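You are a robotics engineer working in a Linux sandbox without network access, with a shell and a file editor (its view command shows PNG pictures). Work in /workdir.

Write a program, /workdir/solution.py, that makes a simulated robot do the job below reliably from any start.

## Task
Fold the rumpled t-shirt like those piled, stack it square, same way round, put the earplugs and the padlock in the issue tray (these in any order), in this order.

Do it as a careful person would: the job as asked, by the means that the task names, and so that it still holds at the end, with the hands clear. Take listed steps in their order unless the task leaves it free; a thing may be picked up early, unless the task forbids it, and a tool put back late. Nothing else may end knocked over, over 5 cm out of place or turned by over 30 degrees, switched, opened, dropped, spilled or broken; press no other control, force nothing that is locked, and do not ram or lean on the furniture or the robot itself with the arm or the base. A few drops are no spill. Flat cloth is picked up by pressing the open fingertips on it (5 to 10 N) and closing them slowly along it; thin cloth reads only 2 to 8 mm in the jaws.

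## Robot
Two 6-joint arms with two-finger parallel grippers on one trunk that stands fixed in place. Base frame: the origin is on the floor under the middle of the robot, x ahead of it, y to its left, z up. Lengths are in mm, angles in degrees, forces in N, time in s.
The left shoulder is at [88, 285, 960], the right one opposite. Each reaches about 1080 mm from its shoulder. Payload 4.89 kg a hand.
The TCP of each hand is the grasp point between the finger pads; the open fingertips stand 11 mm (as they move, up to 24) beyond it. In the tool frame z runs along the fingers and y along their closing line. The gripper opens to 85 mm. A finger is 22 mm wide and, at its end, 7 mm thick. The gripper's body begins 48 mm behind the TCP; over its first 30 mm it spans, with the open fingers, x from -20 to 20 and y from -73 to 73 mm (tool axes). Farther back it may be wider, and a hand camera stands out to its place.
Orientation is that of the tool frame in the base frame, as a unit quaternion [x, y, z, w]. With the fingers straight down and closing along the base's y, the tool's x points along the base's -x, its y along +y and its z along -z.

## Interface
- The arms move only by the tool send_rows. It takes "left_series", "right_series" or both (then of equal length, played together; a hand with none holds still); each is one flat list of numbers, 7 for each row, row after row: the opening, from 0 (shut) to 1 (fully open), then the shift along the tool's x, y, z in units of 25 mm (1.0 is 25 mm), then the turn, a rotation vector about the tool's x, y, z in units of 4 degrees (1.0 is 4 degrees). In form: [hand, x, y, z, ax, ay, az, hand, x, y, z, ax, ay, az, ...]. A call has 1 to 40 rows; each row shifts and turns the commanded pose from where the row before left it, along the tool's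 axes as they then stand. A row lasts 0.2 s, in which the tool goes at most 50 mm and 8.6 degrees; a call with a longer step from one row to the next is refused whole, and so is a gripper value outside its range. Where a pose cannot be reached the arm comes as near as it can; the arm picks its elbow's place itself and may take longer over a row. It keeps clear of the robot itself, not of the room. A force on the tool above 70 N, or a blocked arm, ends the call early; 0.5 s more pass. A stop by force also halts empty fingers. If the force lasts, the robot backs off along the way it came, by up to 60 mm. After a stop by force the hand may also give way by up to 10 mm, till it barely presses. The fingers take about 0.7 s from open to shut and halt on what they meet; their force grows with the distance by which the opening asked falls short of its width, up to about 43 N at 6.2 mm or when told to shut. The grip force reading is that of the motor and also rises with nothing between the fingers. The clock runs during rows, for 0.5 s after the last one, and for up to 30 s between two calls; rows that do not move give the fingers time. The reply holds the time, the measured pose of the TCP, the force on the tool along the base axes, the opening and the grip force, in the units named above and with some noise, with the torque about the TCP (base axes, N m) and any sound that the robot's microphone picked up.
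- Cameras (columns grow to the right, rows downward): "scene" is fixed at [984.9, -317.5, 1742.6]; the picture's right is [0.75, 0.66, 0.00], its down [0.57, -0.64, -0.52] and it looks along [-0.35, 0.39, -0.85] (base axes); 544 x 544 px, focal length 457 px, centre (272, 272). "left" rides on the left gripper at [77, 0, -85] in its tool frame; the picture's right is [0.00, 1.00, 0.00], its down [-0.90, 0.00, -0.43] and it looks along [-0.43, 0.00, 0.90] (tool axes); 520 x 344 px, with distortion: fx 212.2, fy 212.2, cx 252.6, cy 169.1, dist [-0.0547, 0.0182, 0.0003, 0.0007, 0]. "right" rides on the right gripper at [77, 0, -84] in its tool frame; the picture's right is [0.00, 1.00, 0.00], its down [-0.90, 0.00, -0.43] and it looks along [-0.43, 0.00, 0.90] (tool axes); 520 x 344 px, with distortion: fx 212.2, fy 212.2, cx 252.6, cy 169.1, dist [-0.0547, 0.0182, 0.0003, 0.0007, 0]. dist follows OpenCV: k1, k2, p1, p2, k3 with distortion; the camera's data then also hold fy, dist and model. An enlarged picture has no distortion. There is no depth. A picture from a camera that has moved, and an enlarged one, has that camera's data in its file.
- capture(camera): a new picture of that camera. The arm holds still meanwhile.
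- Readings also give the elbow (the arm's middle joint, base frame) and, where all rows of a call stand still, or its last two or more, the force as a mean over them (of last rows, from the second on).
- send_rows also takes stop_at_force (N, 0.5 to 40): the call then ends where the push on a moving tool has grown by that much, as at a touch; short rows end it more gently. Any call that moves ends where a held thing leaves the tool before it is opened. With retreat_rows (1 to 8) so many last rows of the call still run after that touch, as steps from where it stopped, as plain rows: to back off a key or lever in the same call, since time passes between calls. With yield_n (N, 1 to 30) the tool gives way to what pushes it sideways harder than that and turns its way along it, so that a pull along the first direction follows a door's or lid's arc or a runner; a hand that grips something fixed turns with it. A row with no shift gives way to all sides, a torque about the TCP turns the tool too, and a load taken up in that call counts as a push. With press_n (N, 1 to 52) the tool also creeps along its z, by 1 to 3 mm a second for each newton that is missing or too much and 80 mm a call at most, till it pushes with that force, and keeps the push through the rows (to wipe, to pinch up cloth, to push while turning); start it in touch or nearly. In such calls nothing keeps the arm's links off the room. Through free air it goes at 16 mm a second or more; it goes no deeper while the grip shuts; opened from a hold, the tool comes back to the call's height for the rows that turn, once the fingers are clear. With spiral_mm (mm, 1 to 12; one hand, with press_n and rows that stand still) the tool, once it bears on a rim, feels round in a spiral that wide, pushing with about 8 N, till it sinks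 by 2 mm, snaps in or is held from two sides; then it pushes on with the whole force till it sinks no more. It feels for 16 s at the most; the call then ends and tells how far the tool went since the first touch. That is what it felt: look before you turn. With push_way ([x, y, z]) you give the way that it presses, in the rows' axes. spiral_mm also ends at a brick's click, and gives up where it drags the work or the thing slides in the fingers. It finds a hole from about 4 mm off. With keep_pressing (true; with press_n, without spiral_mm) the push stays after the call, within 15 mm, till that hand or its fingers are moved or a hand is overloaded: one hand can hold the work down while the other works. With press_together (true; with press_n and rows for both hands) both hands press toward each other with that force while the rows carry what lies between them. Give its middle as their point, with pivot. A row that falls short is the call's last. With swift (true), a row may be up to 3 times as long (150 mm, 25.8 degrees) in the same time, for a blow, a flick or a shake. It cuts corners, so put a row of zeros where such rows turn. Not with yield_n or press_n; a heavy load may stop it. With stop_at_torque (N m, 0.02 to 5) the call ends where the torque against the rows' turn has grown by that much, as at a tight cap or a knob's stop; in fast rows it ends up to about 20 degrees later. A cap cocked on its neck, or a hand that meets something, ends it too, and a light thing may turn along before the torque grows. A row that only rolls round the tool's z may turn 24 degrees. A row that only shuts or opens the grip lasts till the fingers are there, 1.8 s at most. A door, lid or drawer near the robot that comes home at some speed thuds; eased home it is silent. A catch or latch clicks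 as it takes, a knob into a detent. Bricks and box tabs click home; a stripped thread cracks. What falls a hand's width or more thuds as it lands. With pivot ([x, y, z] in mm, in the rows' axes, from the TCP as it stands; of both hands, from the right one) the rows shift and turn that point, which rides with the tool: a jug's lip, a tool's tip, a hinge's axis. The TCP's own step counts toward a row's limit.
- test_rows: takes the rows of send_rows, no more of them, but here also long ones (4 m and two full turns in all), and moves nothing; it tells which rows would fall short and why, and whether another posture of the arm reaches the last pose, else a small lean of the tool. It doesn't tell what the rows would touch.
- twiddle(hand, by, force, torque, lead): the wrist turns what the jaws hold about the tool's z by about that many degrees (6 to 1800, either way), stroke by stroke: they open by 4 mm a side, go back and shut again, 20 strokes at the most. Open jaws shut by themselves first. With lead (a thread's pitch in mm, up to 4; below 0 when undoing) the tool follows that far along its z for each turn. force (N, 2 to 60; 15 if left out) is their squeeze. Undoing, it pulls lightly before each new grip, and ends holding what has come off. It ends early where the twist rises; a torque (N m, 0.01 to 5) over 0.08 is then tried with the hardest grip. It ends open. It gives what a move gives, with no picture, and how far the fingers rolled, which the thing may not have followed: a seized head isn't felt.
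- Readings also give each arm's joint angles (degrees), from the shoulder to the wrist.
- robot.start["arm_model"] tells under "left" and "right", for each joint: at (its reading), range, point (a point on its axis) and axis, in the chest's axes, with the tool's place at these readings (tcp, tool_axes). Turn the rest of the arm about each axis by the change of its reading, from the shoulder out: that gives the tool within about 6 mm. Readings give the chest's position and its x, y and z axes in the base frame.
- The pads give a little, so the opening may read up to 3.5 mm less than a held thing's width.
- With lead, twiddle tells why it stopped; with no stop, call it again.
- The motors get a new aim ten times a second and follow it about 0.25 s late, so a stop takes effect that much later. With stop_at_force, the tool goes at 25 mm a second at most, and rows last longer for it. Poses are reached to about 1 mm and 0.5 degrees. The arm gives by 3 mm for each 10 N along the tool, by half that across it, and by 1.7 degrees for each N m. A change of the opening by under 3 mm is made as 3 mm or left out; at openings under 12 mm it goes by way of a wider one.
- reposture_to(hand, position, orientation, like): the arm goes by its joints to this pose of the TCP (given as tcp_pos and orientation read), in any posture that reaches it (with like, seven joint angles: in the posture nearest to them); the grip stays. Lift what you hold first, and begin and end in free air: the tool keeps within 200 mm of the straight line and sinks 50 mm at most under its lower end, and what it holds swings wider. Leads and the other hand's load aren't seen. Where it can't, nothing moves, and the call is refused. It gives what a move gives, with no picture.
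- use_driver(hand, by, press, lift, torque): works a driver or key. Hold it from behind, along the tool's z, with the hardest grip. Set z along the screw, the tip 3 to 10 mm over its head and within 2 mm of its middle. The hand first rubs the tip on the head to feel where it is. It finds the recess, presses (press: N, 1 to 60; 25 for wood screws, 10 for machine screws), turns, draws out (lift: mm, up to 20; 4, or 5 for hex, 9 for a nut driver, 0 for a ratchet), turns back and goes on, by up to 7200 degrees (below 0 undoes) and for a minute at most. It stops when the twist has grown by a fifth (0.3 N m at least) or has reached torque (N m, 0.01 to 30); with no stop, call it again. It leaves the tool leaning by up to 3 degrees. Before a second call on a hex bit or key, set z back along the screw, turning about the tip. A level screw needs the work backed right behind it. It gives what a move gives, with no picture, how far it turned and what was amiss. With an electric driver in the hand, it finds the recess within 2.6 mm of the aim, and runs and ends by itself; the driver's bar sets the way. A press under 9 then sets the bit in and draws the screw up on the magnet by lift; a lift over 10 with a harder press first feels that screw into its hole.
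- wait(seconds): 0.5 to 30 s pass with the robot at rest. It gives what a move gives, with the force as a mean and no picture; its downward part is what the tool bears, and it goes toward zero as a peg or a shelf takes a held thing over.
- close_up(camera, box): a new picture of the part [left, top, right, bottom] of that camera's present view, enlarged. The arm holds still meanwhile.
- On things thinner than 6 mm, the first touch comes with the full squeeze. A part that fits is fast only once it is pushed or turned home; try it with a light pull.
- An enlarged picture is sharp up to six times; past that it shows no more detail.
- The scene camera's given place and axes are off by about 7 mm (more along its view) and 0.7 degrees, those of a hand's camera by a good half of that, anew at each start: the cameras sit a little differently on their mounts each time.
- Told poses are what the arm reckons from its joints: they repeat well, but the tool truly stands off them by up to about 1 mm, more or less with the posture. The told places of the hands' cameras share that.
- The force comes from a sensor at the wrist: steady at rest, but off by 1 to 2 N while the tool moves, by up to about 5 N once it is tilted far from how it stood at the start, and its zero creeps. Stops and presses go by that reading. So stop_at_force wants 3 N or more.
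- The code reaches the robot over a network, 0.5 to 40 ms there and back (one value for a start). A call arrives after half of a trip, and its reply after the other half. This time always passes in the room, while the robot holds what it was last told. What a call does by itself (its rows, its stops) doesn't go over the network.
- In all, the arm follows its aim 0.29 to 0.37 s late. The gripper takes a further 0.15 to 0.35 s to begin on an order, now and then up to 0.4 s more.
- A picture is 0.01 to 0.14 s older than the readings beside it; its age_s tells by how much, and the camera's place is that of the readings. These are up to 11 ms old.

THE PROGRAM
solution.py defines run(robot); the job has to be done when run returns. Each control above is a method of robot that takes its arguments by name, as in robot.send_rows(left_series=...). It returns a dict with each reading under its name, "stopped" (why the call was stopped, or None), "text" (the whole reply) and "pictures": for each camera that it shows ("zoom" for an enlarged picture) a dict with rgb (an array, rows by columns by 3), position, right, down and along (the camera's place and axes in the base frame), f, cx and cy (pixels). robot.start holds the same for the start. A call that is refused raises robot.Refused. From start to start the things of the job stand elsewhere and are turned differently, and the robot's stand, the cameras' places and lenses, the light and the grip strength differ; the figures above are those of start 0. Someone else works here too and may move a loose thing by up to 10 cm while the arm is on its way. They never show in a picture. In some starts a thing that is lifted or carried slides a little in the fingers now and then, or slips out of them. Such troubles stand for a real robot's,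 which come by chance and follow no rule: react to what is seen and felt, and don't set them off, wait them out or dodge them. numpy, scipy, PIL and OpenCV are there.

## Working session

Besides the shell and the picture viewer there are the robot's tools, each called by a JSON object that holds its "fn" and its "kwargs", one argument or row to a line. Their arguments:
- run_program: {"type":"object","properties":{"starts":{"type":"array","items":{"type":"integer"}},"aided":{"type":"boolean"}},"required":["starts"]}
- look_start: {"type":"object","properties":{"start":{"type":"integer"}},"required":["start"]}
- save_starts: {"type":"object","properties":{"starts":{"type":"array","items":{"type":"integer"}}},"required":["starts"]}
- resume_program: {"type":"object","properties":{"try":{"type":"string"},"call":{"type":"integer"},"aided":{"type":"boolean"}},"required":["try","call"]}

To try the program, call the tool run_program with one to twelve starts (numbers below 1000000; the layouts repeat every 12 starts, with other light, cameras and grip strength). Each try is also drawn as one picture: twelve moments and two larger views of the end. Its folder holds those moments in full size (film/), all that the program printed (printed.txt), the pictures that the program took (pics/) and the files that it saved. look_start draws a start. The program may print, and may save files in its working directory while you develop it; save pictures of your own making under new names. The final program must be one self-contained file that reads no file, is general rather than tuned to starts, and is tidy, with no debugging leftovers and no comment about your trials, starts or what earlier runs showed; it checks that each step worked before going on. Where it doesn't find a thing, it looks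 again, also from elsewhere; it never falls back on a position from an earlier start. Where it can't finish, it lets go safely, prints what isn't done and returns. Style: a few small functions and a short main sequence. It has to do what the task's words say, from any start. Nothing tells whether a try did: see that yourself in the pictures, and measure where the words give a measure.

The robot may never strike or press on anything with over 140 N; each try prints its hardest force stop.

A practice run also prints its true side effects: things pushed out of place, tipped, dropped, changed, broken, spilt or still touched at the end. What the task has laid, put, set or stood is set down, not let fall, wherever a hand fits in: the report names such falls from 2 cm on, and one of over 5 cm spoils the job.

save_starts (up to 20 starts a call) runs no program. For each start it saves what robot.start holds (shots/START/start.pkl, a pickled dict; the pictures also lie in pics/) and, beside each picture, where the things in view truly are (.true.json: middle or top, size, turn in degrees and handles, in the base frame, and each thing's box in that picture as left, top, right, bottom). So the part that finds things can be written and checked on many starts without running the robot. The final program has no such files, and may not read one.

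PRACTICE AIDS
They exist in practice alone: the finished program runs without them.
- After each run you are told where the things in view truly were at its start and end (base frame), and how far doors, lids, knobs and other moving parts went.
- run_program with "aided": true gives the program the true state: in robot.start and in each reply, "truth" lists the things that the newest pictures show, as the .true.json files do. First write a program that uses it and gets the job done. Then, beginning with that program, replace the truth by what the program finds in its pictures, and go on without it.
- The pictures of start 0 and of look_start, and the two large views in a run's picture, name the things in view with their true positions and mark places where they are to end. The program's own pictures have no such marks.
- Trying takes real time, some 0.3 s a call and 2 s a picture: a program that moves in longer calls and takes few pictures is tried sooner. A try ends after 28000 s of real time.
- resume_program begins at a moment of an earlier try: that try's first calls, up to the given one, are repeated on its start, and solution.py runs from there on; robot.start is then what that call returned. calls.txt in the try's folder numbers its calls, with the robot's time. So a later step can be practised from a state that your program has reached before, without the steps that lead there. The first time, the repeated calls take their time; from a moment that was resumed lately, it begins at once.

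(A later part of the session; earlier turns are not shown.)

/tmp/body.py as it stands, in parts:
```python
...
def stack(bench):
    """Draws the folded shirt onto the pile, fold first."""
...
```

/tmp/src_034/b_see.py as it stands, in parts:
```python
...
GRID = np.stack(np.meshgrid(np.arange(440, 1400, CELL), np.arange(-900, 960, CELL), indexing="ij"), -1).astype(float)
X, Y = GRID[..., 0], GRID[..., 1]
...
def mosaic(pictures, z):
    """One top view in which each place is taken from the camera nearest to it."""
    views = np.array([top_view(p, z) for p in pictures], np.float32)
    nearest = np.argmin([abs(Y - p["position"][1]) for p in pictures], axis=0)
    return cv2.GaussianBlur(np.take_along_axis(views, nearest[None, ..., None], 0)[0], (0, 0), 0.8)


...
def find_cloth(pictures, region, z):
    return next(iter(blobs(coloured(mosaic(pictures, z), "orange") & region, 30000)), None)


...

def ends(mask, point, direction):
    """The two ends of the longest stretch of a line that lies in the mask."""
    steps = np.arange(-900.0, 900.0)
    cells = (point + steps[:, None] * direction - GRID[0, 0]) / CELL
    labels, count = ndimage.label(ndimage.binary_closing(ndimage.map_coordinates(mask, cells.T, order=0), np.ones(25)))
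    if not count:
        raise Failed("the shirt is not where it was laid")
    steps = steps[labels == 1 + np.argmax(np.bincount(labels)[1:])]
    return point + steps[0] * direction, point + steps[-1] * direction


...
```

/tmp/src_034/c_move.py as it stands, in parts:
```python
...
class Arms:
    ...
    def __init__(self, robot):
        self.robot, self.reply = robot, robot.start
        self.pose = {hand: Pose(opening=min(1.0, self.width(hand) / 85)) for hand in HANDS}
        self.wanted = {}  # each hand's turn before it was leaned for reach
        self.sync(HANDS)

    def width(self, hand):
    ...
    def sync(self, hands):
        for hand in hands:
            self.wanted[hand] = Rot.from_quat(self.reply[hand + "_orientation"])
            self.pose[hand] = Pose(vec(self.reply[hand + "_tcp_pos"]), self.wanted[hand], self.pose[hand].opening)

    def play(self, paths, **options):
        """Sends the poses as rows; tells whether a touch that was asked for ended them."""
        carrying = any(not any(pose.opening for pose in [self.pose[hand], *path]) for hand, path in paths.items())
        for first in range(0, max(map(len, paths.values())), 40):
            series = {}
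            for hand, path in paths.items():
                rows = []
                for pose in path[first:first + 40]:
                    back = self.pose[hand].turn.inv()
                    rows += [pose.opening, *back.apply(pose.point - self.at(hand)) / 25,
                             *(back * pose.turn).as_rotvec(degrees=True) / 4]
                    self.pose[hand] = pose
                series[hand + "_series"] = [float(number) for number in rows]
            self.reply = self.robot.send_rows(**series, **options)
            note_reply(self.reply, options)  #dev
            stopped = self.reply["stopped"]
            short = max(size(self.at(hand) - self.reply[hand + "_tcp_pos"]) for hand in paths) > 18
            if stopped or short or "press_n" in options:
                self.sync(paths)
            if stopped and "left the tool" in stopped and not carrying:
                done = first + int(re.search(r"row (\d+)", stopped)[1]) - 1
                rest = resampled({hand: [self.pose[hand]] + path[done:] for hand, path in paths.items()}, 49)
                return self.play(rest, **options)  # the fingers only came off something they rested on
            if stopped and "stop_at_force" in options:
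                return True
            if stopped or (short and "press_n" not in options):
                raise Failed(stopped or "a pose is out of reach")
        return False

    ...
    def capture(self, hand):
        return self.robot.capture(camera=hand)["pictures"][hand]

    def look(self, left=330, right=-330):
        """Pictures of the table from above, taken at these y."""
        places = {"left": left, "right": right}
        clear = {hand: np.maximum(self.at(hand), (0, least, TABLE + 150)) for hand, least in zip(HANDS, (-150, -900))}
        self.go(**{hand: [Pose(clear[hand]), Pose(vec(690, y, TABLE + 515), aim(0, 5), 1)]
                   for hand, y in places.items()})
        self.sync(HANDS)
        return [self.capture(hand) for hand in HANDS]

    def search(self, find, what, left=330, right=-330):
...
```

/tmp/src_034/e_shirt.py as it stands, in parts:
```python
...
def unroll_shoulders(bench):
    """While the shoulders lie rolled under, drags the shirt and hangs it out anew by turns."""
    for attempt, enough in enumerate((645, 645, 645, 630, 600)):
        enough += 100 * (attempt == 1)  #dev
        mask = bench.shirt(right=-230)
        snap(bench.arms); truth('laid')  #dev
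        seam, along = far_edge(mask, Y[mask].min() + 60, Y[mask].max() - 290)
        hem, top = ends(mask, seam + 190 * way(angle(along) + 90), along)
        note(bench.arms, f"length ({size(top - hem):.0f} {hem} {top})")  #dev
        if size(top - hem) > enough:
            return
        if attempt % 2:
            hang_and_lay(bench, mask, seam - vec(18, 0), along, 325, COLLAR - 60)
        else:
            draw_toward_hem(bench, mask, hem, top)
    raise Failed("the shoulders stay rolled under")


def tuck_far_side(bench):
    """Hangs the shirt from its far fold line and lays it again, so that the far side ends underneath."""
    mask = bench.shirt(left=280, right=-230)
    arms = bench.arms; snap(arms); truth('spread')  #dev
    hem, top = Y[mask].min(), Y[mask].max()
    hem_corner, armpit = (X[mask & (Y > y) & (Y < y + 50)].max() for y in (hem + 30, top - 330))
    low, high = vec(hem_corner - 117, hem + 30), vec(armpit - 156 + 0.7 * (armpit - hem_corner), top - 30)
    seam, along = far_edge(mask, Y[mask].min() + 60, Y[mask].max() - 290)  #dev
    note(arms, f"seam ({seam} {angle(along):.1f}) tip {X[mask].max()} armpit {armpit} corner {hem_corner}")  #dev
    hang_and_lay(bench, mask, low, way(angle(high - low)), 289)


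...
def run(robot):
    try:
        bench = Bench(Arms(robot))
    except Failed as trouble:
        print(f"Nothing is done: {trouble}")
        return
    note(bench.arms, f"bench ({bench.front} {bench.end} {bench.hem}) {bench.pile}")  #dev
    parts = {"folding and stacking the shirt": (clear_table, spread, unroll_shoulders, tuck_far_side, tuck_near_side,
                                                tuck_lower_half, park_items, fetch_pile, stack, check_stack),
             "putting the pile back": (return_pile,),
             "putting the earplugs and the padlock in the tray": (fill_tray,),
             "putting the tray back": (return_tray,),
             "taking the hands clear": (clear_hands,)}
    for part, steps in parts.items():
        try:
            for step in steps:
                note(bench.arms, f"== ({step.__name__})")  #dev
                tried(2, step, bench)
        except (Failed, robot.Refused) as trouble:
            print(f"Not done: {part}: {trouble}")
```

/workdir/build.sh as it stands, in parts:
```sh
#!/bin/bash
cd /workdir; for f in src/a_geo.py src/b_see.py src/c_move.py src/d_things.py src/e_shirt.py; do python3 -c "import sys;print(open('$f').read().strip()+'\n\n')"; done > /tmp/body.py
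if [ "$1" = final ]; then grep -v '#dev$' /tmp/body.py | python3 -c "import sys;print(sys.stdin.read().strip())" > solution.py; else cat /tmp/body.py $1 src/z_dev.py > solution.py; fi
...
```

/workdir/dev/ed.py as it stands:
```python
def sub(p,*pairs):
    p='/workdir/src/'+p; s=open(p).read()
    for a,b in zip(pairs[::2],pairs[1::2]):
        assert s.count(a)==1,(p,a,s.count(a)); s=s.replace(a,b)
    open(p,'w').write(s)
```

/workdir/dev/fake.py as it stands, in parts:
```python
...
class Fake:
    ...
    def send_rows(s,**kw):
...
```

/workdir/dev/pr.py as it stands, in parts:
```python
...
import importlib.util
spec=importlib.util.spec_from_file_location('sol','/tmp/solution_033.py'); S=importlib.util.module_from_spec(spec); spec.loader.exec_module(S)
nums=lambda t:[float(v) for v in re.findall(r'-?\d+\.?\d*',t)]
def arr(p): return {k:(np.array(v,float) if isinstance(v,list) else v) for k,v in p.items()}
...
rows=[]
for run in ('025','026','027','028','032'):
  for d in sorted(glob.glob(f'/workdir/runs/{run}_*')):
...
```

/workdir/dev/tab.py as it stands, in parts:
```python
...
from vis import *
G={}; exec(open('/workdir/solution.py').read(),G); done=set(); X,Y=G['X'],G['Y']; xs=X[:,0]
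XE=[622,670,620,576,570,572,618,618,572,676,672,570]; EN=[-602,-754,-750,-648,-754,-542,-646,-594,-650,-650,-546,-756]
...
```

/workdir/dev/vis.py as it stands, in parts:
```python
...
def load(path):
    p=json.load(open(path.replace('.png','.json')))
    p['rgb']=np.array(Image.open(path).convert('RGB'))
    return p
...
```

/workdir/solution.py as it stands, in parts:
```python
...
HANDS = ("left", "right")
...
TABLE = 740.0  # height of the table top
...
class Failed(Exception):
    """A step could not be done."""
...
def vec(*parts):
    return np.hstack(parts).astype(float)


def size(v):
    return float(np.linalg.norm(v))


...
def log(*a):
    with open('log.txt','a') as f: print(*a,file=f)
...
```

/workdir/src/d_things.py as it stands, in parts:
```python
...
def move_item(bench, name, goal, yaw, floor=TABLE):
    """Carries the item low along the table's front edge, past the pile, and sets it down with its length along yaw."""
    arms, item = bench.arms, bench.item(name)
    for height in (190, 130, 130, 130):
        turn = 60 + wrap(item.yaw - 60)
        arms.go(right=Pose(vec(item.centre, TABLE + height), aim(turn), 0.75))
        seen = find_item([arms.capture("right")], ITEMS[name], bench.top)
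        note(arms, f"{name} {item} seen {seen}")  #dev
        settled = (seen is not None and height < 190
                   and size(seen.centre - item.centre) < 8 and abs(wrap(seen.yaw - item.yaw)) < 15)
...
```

View /workdir/pics/u1.png

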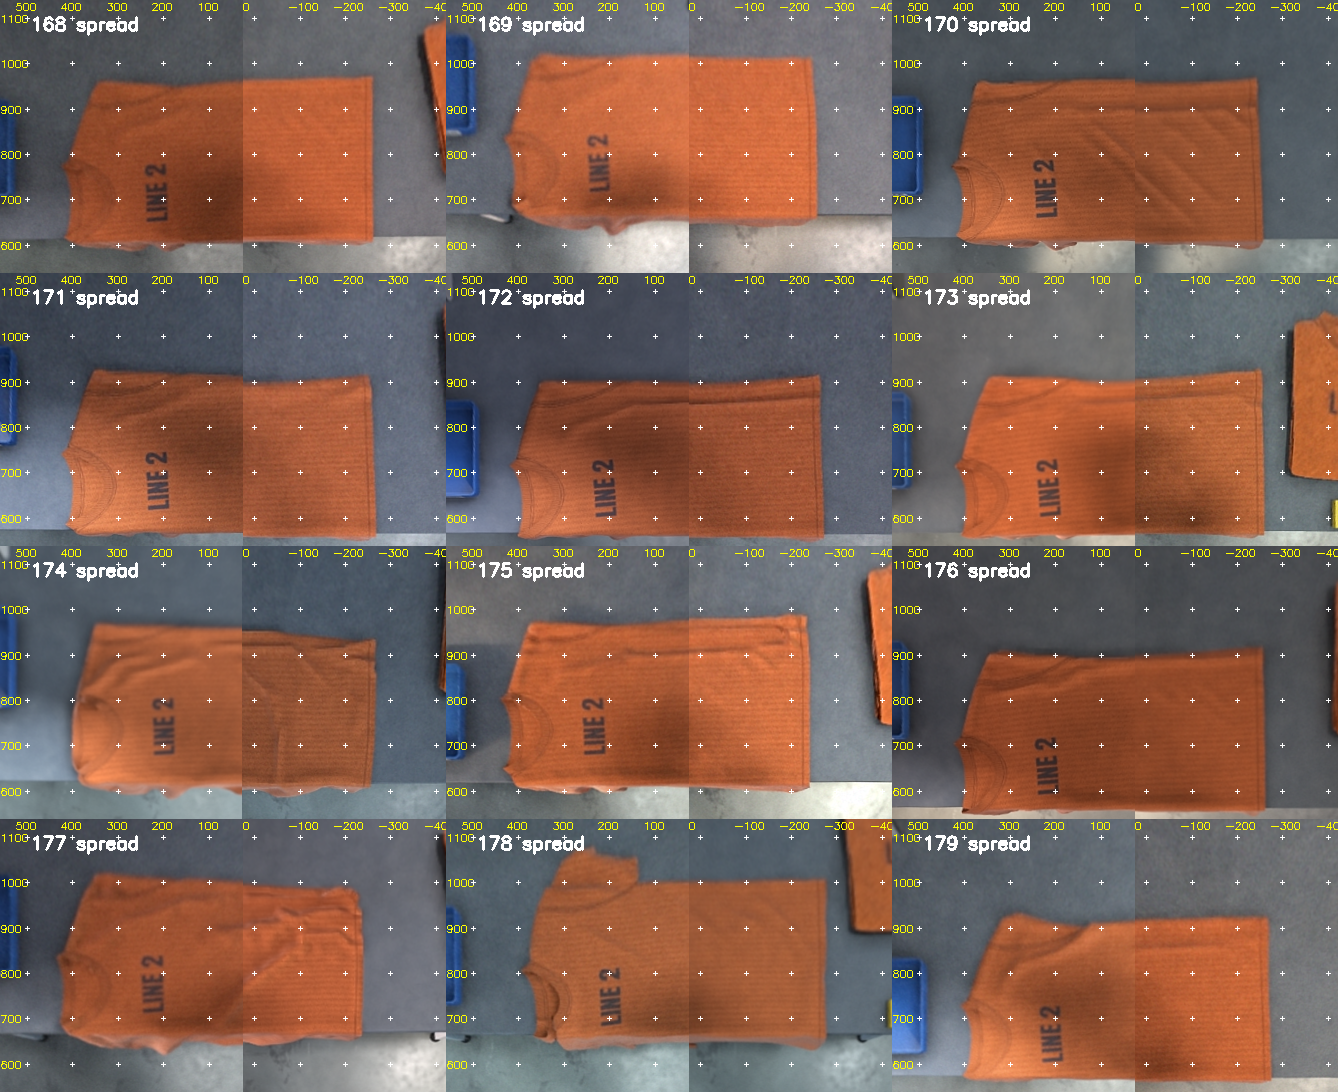

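View /workdir/pics/t.png

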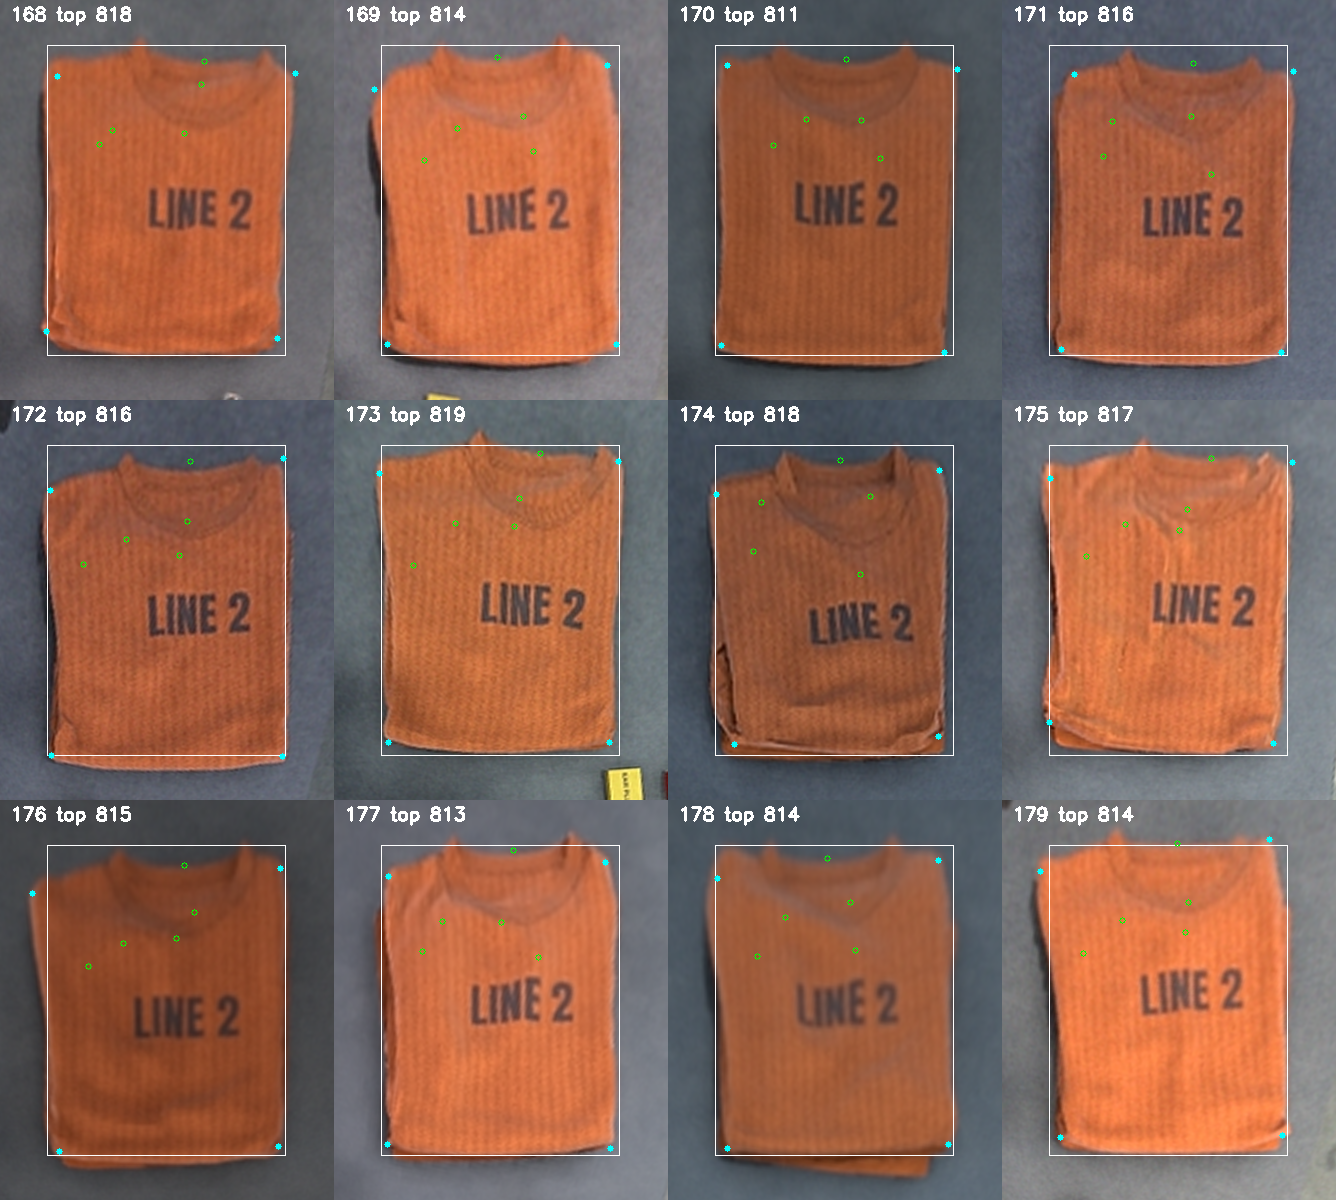

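```bash
cd /workdir && sed -i "s/for run in ('025','026','027','028','032')/for run in ('025','026','027','028','032','034')/" dev/pr.py && python3 dev/pr.py && python3 /tmp/pr2.py | tail -12 | cut -c1-170 && cat > /tmp/pr3.py <<'E'
import pickle,numpy as np
rows=pickle.load(open('/tmp/pr.pkl','rb'))
rows=[r for r in rows if not (r['lens'][0]>=600 and r['lens'][0]<620)]
re_=np.array(['/034_' in r['d'] for r in rows])
pinch=np.array([r['line'][0] for r in rows]); dist=np.array([r['dist'] for r in rows]); ideal=pinch+133-dist
arm=np.array([r['seam'][-2] for r in rows]); cor=np.array([r['seam'][-1] for r in rows]); pr=np.array([r['print'][1] for r in rows]); neck=np.array([r['neck0'][0] for r in rows]); tip=np.array([r['seam'][-3] for r in rows])
def show(name,x):
    e=x-ideal; print(f'{name:28s} drag mean {e[~re_].mean():5.1f} sd {e[~re_].std():4.1f} max {abs(e[~re_]).max():3.0f} | rehung mean {e[re_].mean():5.1f} sd {e[re_].std():4.1f} max {abs(e[re_]).max():3.0f}')
cur=arm-156+.7*(arm-cor)
show('current',cur); show('print+42',pr+42); show('neck+118',neck+118)
for k in (30,36,42,48): show(f'max(cur,print+{k})',np.maximum(cur,pr+k))
for name,cols in (('arm',[arm-pr]),('arm,cor',[arm-pr,cor-pr]),('tip',[tip-pr]),('arm,cor,tip',[arm-pr,cor-pr,tip-pr]),('cor,tip',[cor-pr,tip-pr])):
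    A=np.stack([np.ones(len(pr)),*cols],1); c=np.linalg.lstsq(A,ideal-pr,rcond=None)[0]; show(name+' '+str(np.round(c,2)),pr+A@c)
print(np.round(ideal-pr)[re_],(tip-arm)[re_],np.percentile((tip-arm)[~re_],(0,5,50)))
E
python3 /tmp/pr3.py
```

```text
70
034_start168 [553, 647, 671] neck0 702.0 print [656. 774. 216.] 0.05 w 118.0 | far-neck 72.0 pinch 790.0 pinch-neck 88.0 pinch-print 16.0 => neck to fold 89
034_start169 [565, 651, 682] neck0 757.0 print [722. 834. 224.] 0.03 w 112.03999999999996 | far-neck 77.03999999999996 pinch 865.0 pinch-neck 108.0 pinch-print 30.9600000
034_start170 [541, 587, 669] neck0 702.0 print [664. 786. 224.] 0.1 w 122.0 | far-neck 84.0 pinch 806.0 pinch-neck 104.0 pinch-print 20.0 => neck to fold 126
034_start171 [573, 655, 663] neck0 660.0 print [622. 744. 214.] 0.1 w 122.0 | far-neck 84.0 pinch 764.0 pinch-neck 104.0 pinch-print 20.0 => neck to fold 127
034_start172 [553, 649, 669] neck0 643.0 print [606. 726. 212.] 0.1 w 120.0 | far-neck 83.0 pinch 738.0 pinch-neck 95.0 pinch-print 12.0 => neck to fold 96
034_start173 [535, 586, 665] neck0 642.0 print [607. 726. 216.] 0.07 w 119.29999999999995 | far-neck 84.0 pinch 728.0 pinch-neck 86.0 pinch-print 2.0 => neck to fold 84
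034_start174 [565, 663, 655] neck0 714.0 print [684. 800. 200.] 0.04 w 116.0 | far-neck 86.0 pinch 822.0 pinch-neck 108.0 pinch-print 22.0 => neck to fold 126
034_start175 [555, 652, 661] neck0 727.0 print [684. 802. 236.] 0.06 w 118.0 | far-neck 75.0 pinch 798.0 pinch-neck 71.0 pinch-print -4.0 => neck to fold 79
034_start176 [546, 638, 670] neck0 634.0 print [596. 716. 220.] 0.09 w 120.0 | far-neck 82.0 pinch 722.0 pinch-neck 88.0 pinch-print 6.0 => neck to fold 86
034_start177 [559, 661, 669] neck0 755.0 print [716. 834. 224.] 0.04 w 118.0 | far-neck 79.0 pinch 864.0 pinch-neck 109.0 pinch-print 30.0 => neck to fold 119
034_start178 [569, 649, 663] neck0 737.0 print [688. 808. 200.] 0.06 w 120.0 | far-neck 71.0 pinch 842.0 pinch-neck 105.0 pinch-print 34.0 => neck to fold 121
034_start179 [546, 655, 668] neck0 650.0 print [608. 726. 210.] 0.05 w 118.0 | far-neck 76.0 pinch 746.0 pinch-neck 96.0 pinch-print 20.0 => neck to fold 103
current                      drag mean  -6.5 sd  9.5 max  27 | rehung mean -25.3 sd 17.1 max  51
print+42                     drag mean   4.1 sd 11.1 max  29 | rehung mean  -2.1 sd 10.5 max  18
neck+118                     drag mean   0.5 sd 12.4 max  39 | rehung mean  -5.5 sd  8.5 max  17
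max(cur,print+30)            drag mean  -4.1 sd 10.0 max  24 | rehung mean -13.4 sd 10.5 max  30
max(cur,print+36)            drag mean  -0.7 sd 10.3 max  23 | rehung mean  -8.1 sd 10.5 max  24
max(cur,print+42)            drag mean   4.3 sd 10.8 max  29 | rehung mean  -2.1 sd 10.5 max  18
max(cur,print+48)            drag mean  10.1 sd 11.1 max  35 | rehung mean   3.9 sd 10.5 max  22
arm [ 4.065e+01 -1.000e-02]  drag mean   1.1 sd 11.1 max  30 | rehung mean  -4.9 sd 10.5 max  21
arm,cor [ 7.43  0.46 -0.28]  drag mean   1.1 sd 10.0 max  28 | rehung mean  -5.2 sd 12.9 max  23
tip [ 4.621e+01 -3.000e-02]  drag mean   0.7 sd 11.1 max  31 | rehung mean  -3.2 sd 10.7 max  19
arm,cor,tip [-3.08  0.63 -0.31 -0.06] drag mean   0.7 sd  9.9 max  26 | rehung mean  -3.2 sd 13.4 max  20
cor,tip [ 5.243e+01 -5.000e-02 -1.000e-02] drag mean   0.6 sd 11.0 max  32 | rehung mean  -2.9 sd 11.2 max  19
[60. 45. 27. 26. 49. 51. 29. 50. 53. 44. 46. 50.] [14.  2.  4. 10. 12. 26. 10. 18. 20. 12. 72. 20.] [28. 45. 84.]
```

View /workdir/pics/t.png

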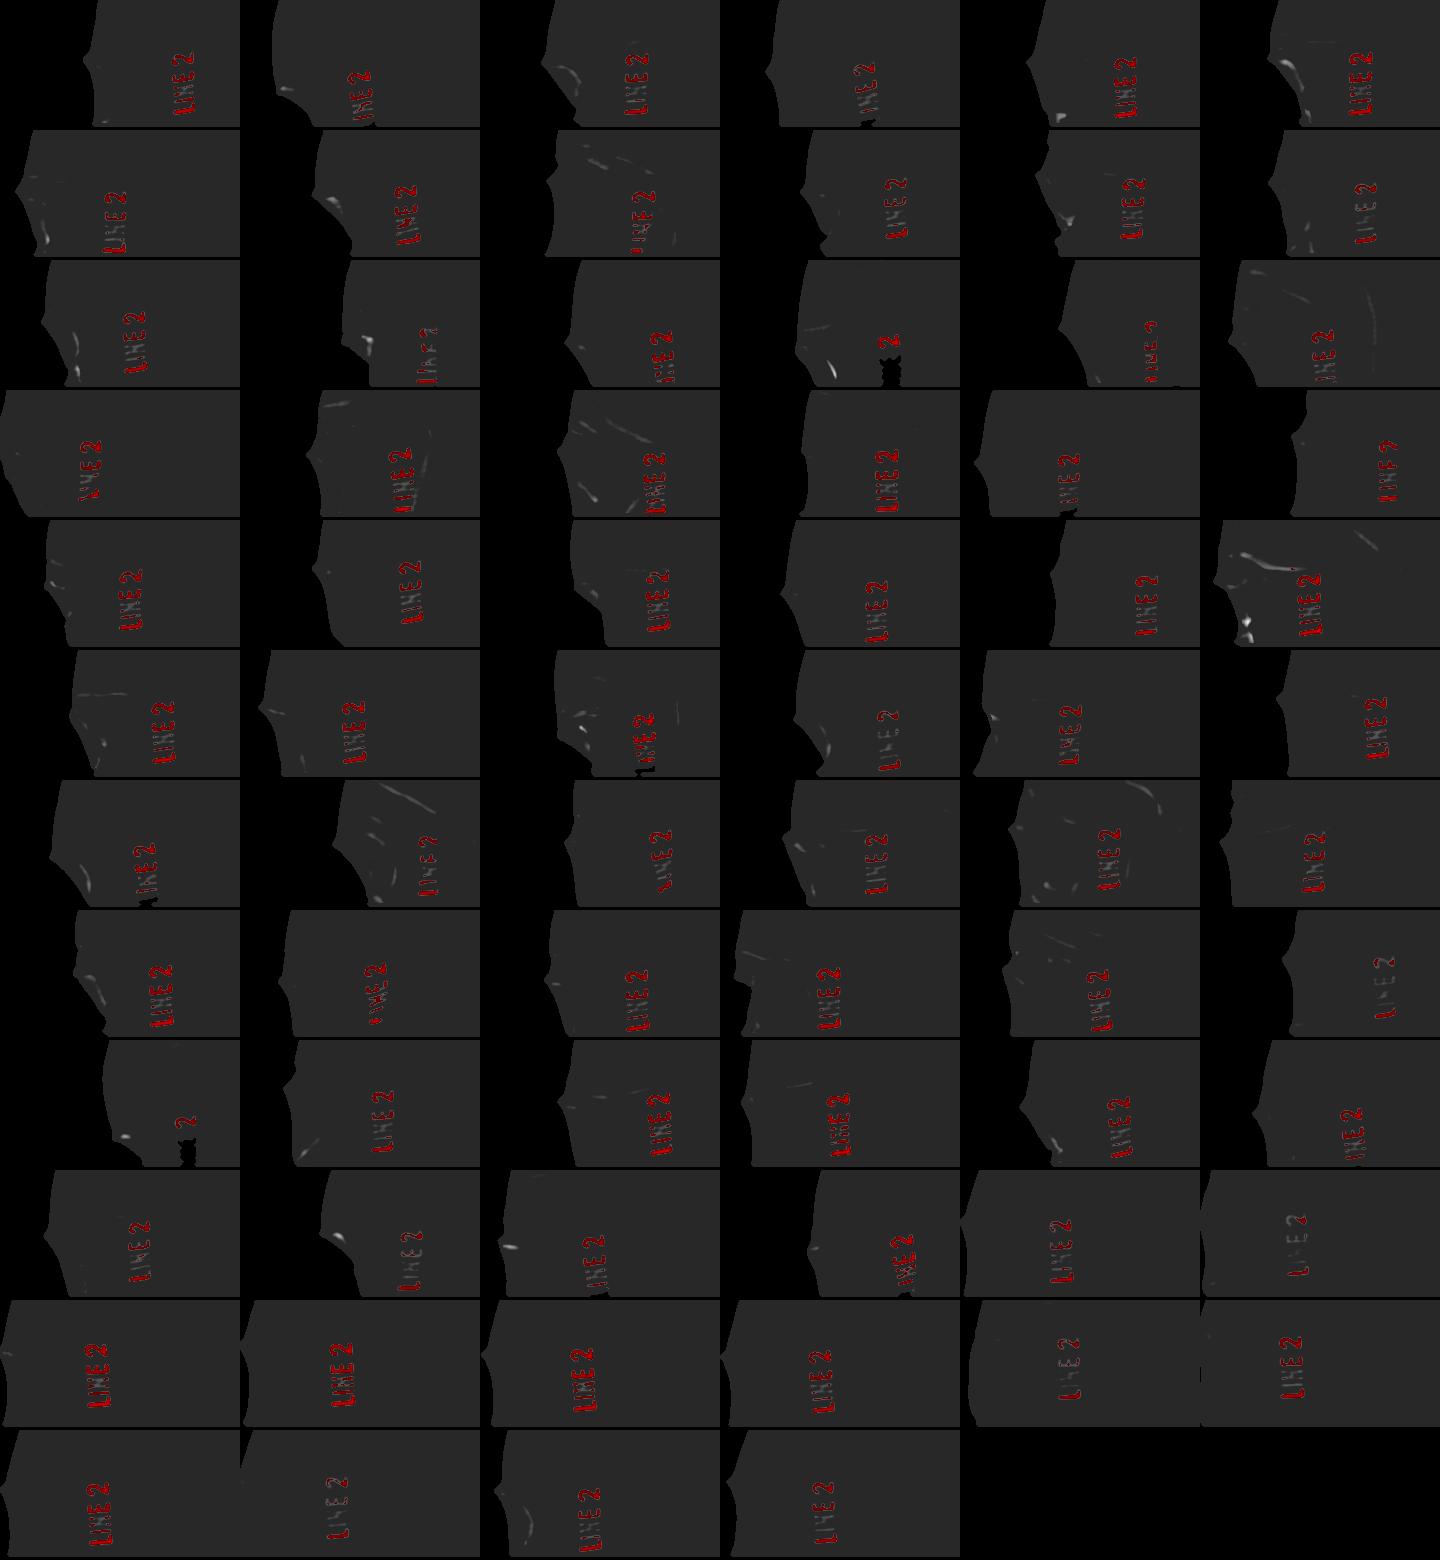

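```bash
cd /workdir && python3 - <<'E'
import sys; sys.path.insert(0,'dev')
from ed import sub
sub('b_see.py','''def ends(mask, point, direction):''','''def print_end(pictures, mask):
    """The x at which the dark print on the spread shirt's chest ends; zero where none shows."""
    red = np.log(mosaic(pictures, TABLE + 4)[..., 0] + 10)
    chest = ndimage.binary_erosion(mask, iterations=4) & (abs(Y[mask].max() - 180 - Y) < 90)
    ink = (ndimage.grey_closing(red, 9) - red) * chest
    x, y = GRID.reshape(-1, 2)[ndimage.uniform_filter(np.maximum(ink - 0.15, 0), (66, 26)).argmax()]
    letters = X[(ink > 0.27) & (abs(X - x) < 80) & (abs(Y - y) < 36)]
    return np.percentile(letters, 99) if len(letters) > 20 else 0


def ends(mask, point, direction):''')
sub('c_move.py','''        self.wanted = {}  # each hand's turn before it was leaned for reach
''','''        self.wanted = {}  # each hand's turn before it was leaned for reach
        self.pictures = []  # those of the last look
''','''        return [self.capture(hand) for hand in HANDS]
''','''        self.pictures = [self.capture(hand) for hand in HANDS]
        return self.pictures
''')
sub('e_shirt.py','''    """While the shoulders lie rolled under, drags the shirt and hangs it out anew by turns."""
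    for attempt, enough in enumerate((645, 645, 645, 630, 600)):
        enough += 100 * (attempt == 1)  #dev
''','''    """While the shoulders lie rolled under, drags the shirt; where that gains too little, hangs it out anew."""
    for stuck, enough in ((0, 645), (600, 645), (630, 630), (600, 630), (600, 600)):
''','''        if attempt % 2:
''','''        if size(top - hem) < stuck:
''',
'''    low, high = vec(hem_corner - 117, hem + 30), vec(armpit - 156 + 0.7 * (armpit - hem_corner), top - 30)
''','''    shoulder = armpit - 156 + 0.7 * (armpit - hem_corner)
    shoulder += np.clip(print_end(bench.arms.pictures, mask) + 37 - shoulder, 0, 50)  # the seam may lie turned under
    low, high = vec(hem_corner - 117, hem + 30), vec(shoulder, top - 30)
''')
sub('d_things.py','"""Carries the item low along the table\'s front edge, past the pile, and sets it down with its length along yaw."""','"""Carries the item low along the table\'s front edge, past the pile, and sets it down lengthwise along yaw."""')
E
./build.sh final && awk 'length>120' solution.py; cat > /tmp/pr4.py <<'E'
exec(open('/workdir/dev/pr.py').read().split('rows=[]')[0].replace('/tmp/solution_033.py','/workdir/solution.py'))
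rows=pickle.load(open('/tmp/pr.pkl','rb')); D=[]
for r in rows:
    pics=[arr(load(f)) for f in r['spread']]
    m=S.find_cloth(pics,(S.X>r['front']+4)&(S.Y>-420),744)
    D.append(round(S.print_end(pics,m)-r['print'][1]))
print(D)
d='/workdir/runs/033_start165/pics/'; pics=[arr(load(d+'183_left.png')),arr(load(d+'184_right.png'))]; m=S.find_cloth(pics,(S.X>680)&(S.Y>-420),744); print(S.print_end(pics,m))
E
python3 /tmp/pr4.py; sed -n '/^def unroll_shoulders/,/^def carry/p' solution.py
```

```text
894 solution.py
[0, -1, 0, 1, 0, 0, 0, 0, 0, 0, 2, 2, 0, 2, 0, 0, 0, 0, 0, 0, 1, 0, 1, 0, 1, 1, 0, 2, 1, 0, 0, 0, 0, 2, 0, 0, 1, 0, 2, 0, 0, 0, 1, 0, 0, 0, 0, 0, 2, 1, 0, 0, 0, 1, 0, 0, 0, 0, 0, 2, 0, 0, 0, 0, 0, 0, 0, 2, 0, 0]
800.0
def unroll_shoulders(bench):
    """While the shoulders lie rolled under, drags the shirt; where that gains too little, hangs it out anew."""
    for stuck, enough in ((0, 645), (600, 645), (630, 630), (600, 630), (600, 600)):
        mask = bench.shirt(right=-230)
        seam, along = far_edge(mask, Y[mask].min() + 60, Y[mask].max() - 290)
        hem, top = ends(mask, seam + 190 * way(angle(along) + 90), along)
        if size(top - hem) > enough:
            return
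        if size(top - hem) < stuck:
            hang_and_lay(bench, mask, seam - vec(18, 0), along, 325, COLLAR - 60)
        else:
            draw_toward_hem(bench, mask, hem, top)
    raise Failed("the shoulders stay rolled under")


def tuck_far_side(bench):
    """Hangs the shirt from its far fold line and lays it again, so that the far side ends underneath."""
    mask = bench.shirt(left=280, right=-230)
    hem, top = Y[mask].min(), Y[mask].max()
    hem_corner, armpit = (X[mask & (Y > y) & (Y < y + 50)].max() for y in (hem + 30, top - 330))
    shoulder = armpit - 156 + 0.7 * (armpit - hem_corner)
    shoulder += np.clip(print_end(bench.arms.pictures, mask) + 37 - shoulder, 0, 50)  # the seam may lie turned under
    low, high = vec(hem_corner - 117, hem + 30), vec(shoulder, top - 30)
    hang_and_lay(bench, mask, low, way(angle(high - low)), 289)


def carry(arms, places, direction, path, **turns):
```

```bash
cd /workdir && python3 - <<'E'
import sys; sys.path.insert(0,'dev')
from ed import sub
sub('c_move.py','''            self.reply = self.robot.send_rows(**series, **options)
''','''            try:
                self.reply = self.robot.send_rows(**series, **options)
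            except self.robot.Refused as refusal:
                self.sync(paths)
                raise Failed(refusal) from refusal
''')
sub('e_shirt.py','except (Failed, robot.Refused) as trouble:','except Failed as trouble:')
E
./build.sh && python3 /tmp/d.py 2>&1 | grep -i "error\|Traceback\|FAILED\|refus\| -> " | head; ./build.sh final && rm -rf /tmp/src_035 && cp -r src /tmp/src_035 && cp solution.py /tmp/solution_035.py && python3 - <<'E'
import ast,builtins
src=open('/workdir/solution.py').read(); t=ast.parse(src)
defs=[n.name for n in ast.walk(t) if isinstance(n,(ast.FunctionDef,ast.ClassDef))]
used={n.id for n in ast.walk(t) if isinstance(n,ast.Name) and isinstance(n.ctx,ast.Load)}|{n.attr for n in ast.walk(t) if isinstance(n,ast.Attribute)}
print('unused defs',[d for d in defs if d not in used])
for f in ast.walk(t):
    if isinstance(f,ast.FunctionDef):
        st={n.id for n in ast.walk(f) if isinstance(n,ast.Name) and isinstance(n.ctx,ast.Store)}|{a.arg for a in f.args.args}; ld={n.id for n in ast.walk(f) if isinstance(n,ast.Name) and isinstance(n.ctx,ast.Load)}
        if st-ld-{'_'}: print(f.name,'unused',st-ld)
allst={n.id for n in ast.walk(t) if isinstance(n,ast.Name) and isinstance(n.ctx,ast.Store)}|{a.arg for n in ast.walk(t) if isinstance(n,ast.arguments) for a in n.args+[x for x in (n.vararg,n.kwarg) if x]}|set(defs)
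print('undefined',{n.id for n in ast.walk(t) if isinstance(n,ast.Name)}-allst-set(dir(builtins)))
E
```

```text
1010 solution.py
clear_table -> Failed('the right hand holds nothing')
return_pile -> Failed('the pile does not go back to its place')
898 solution.py
unused defs ['run', '__init__', '__init__']
undefined {'re', 'ndimage', 'trouble', 'refusal', 'Rot', 'suppress', 'np', 'NamedTuple', 'cv2'}
```

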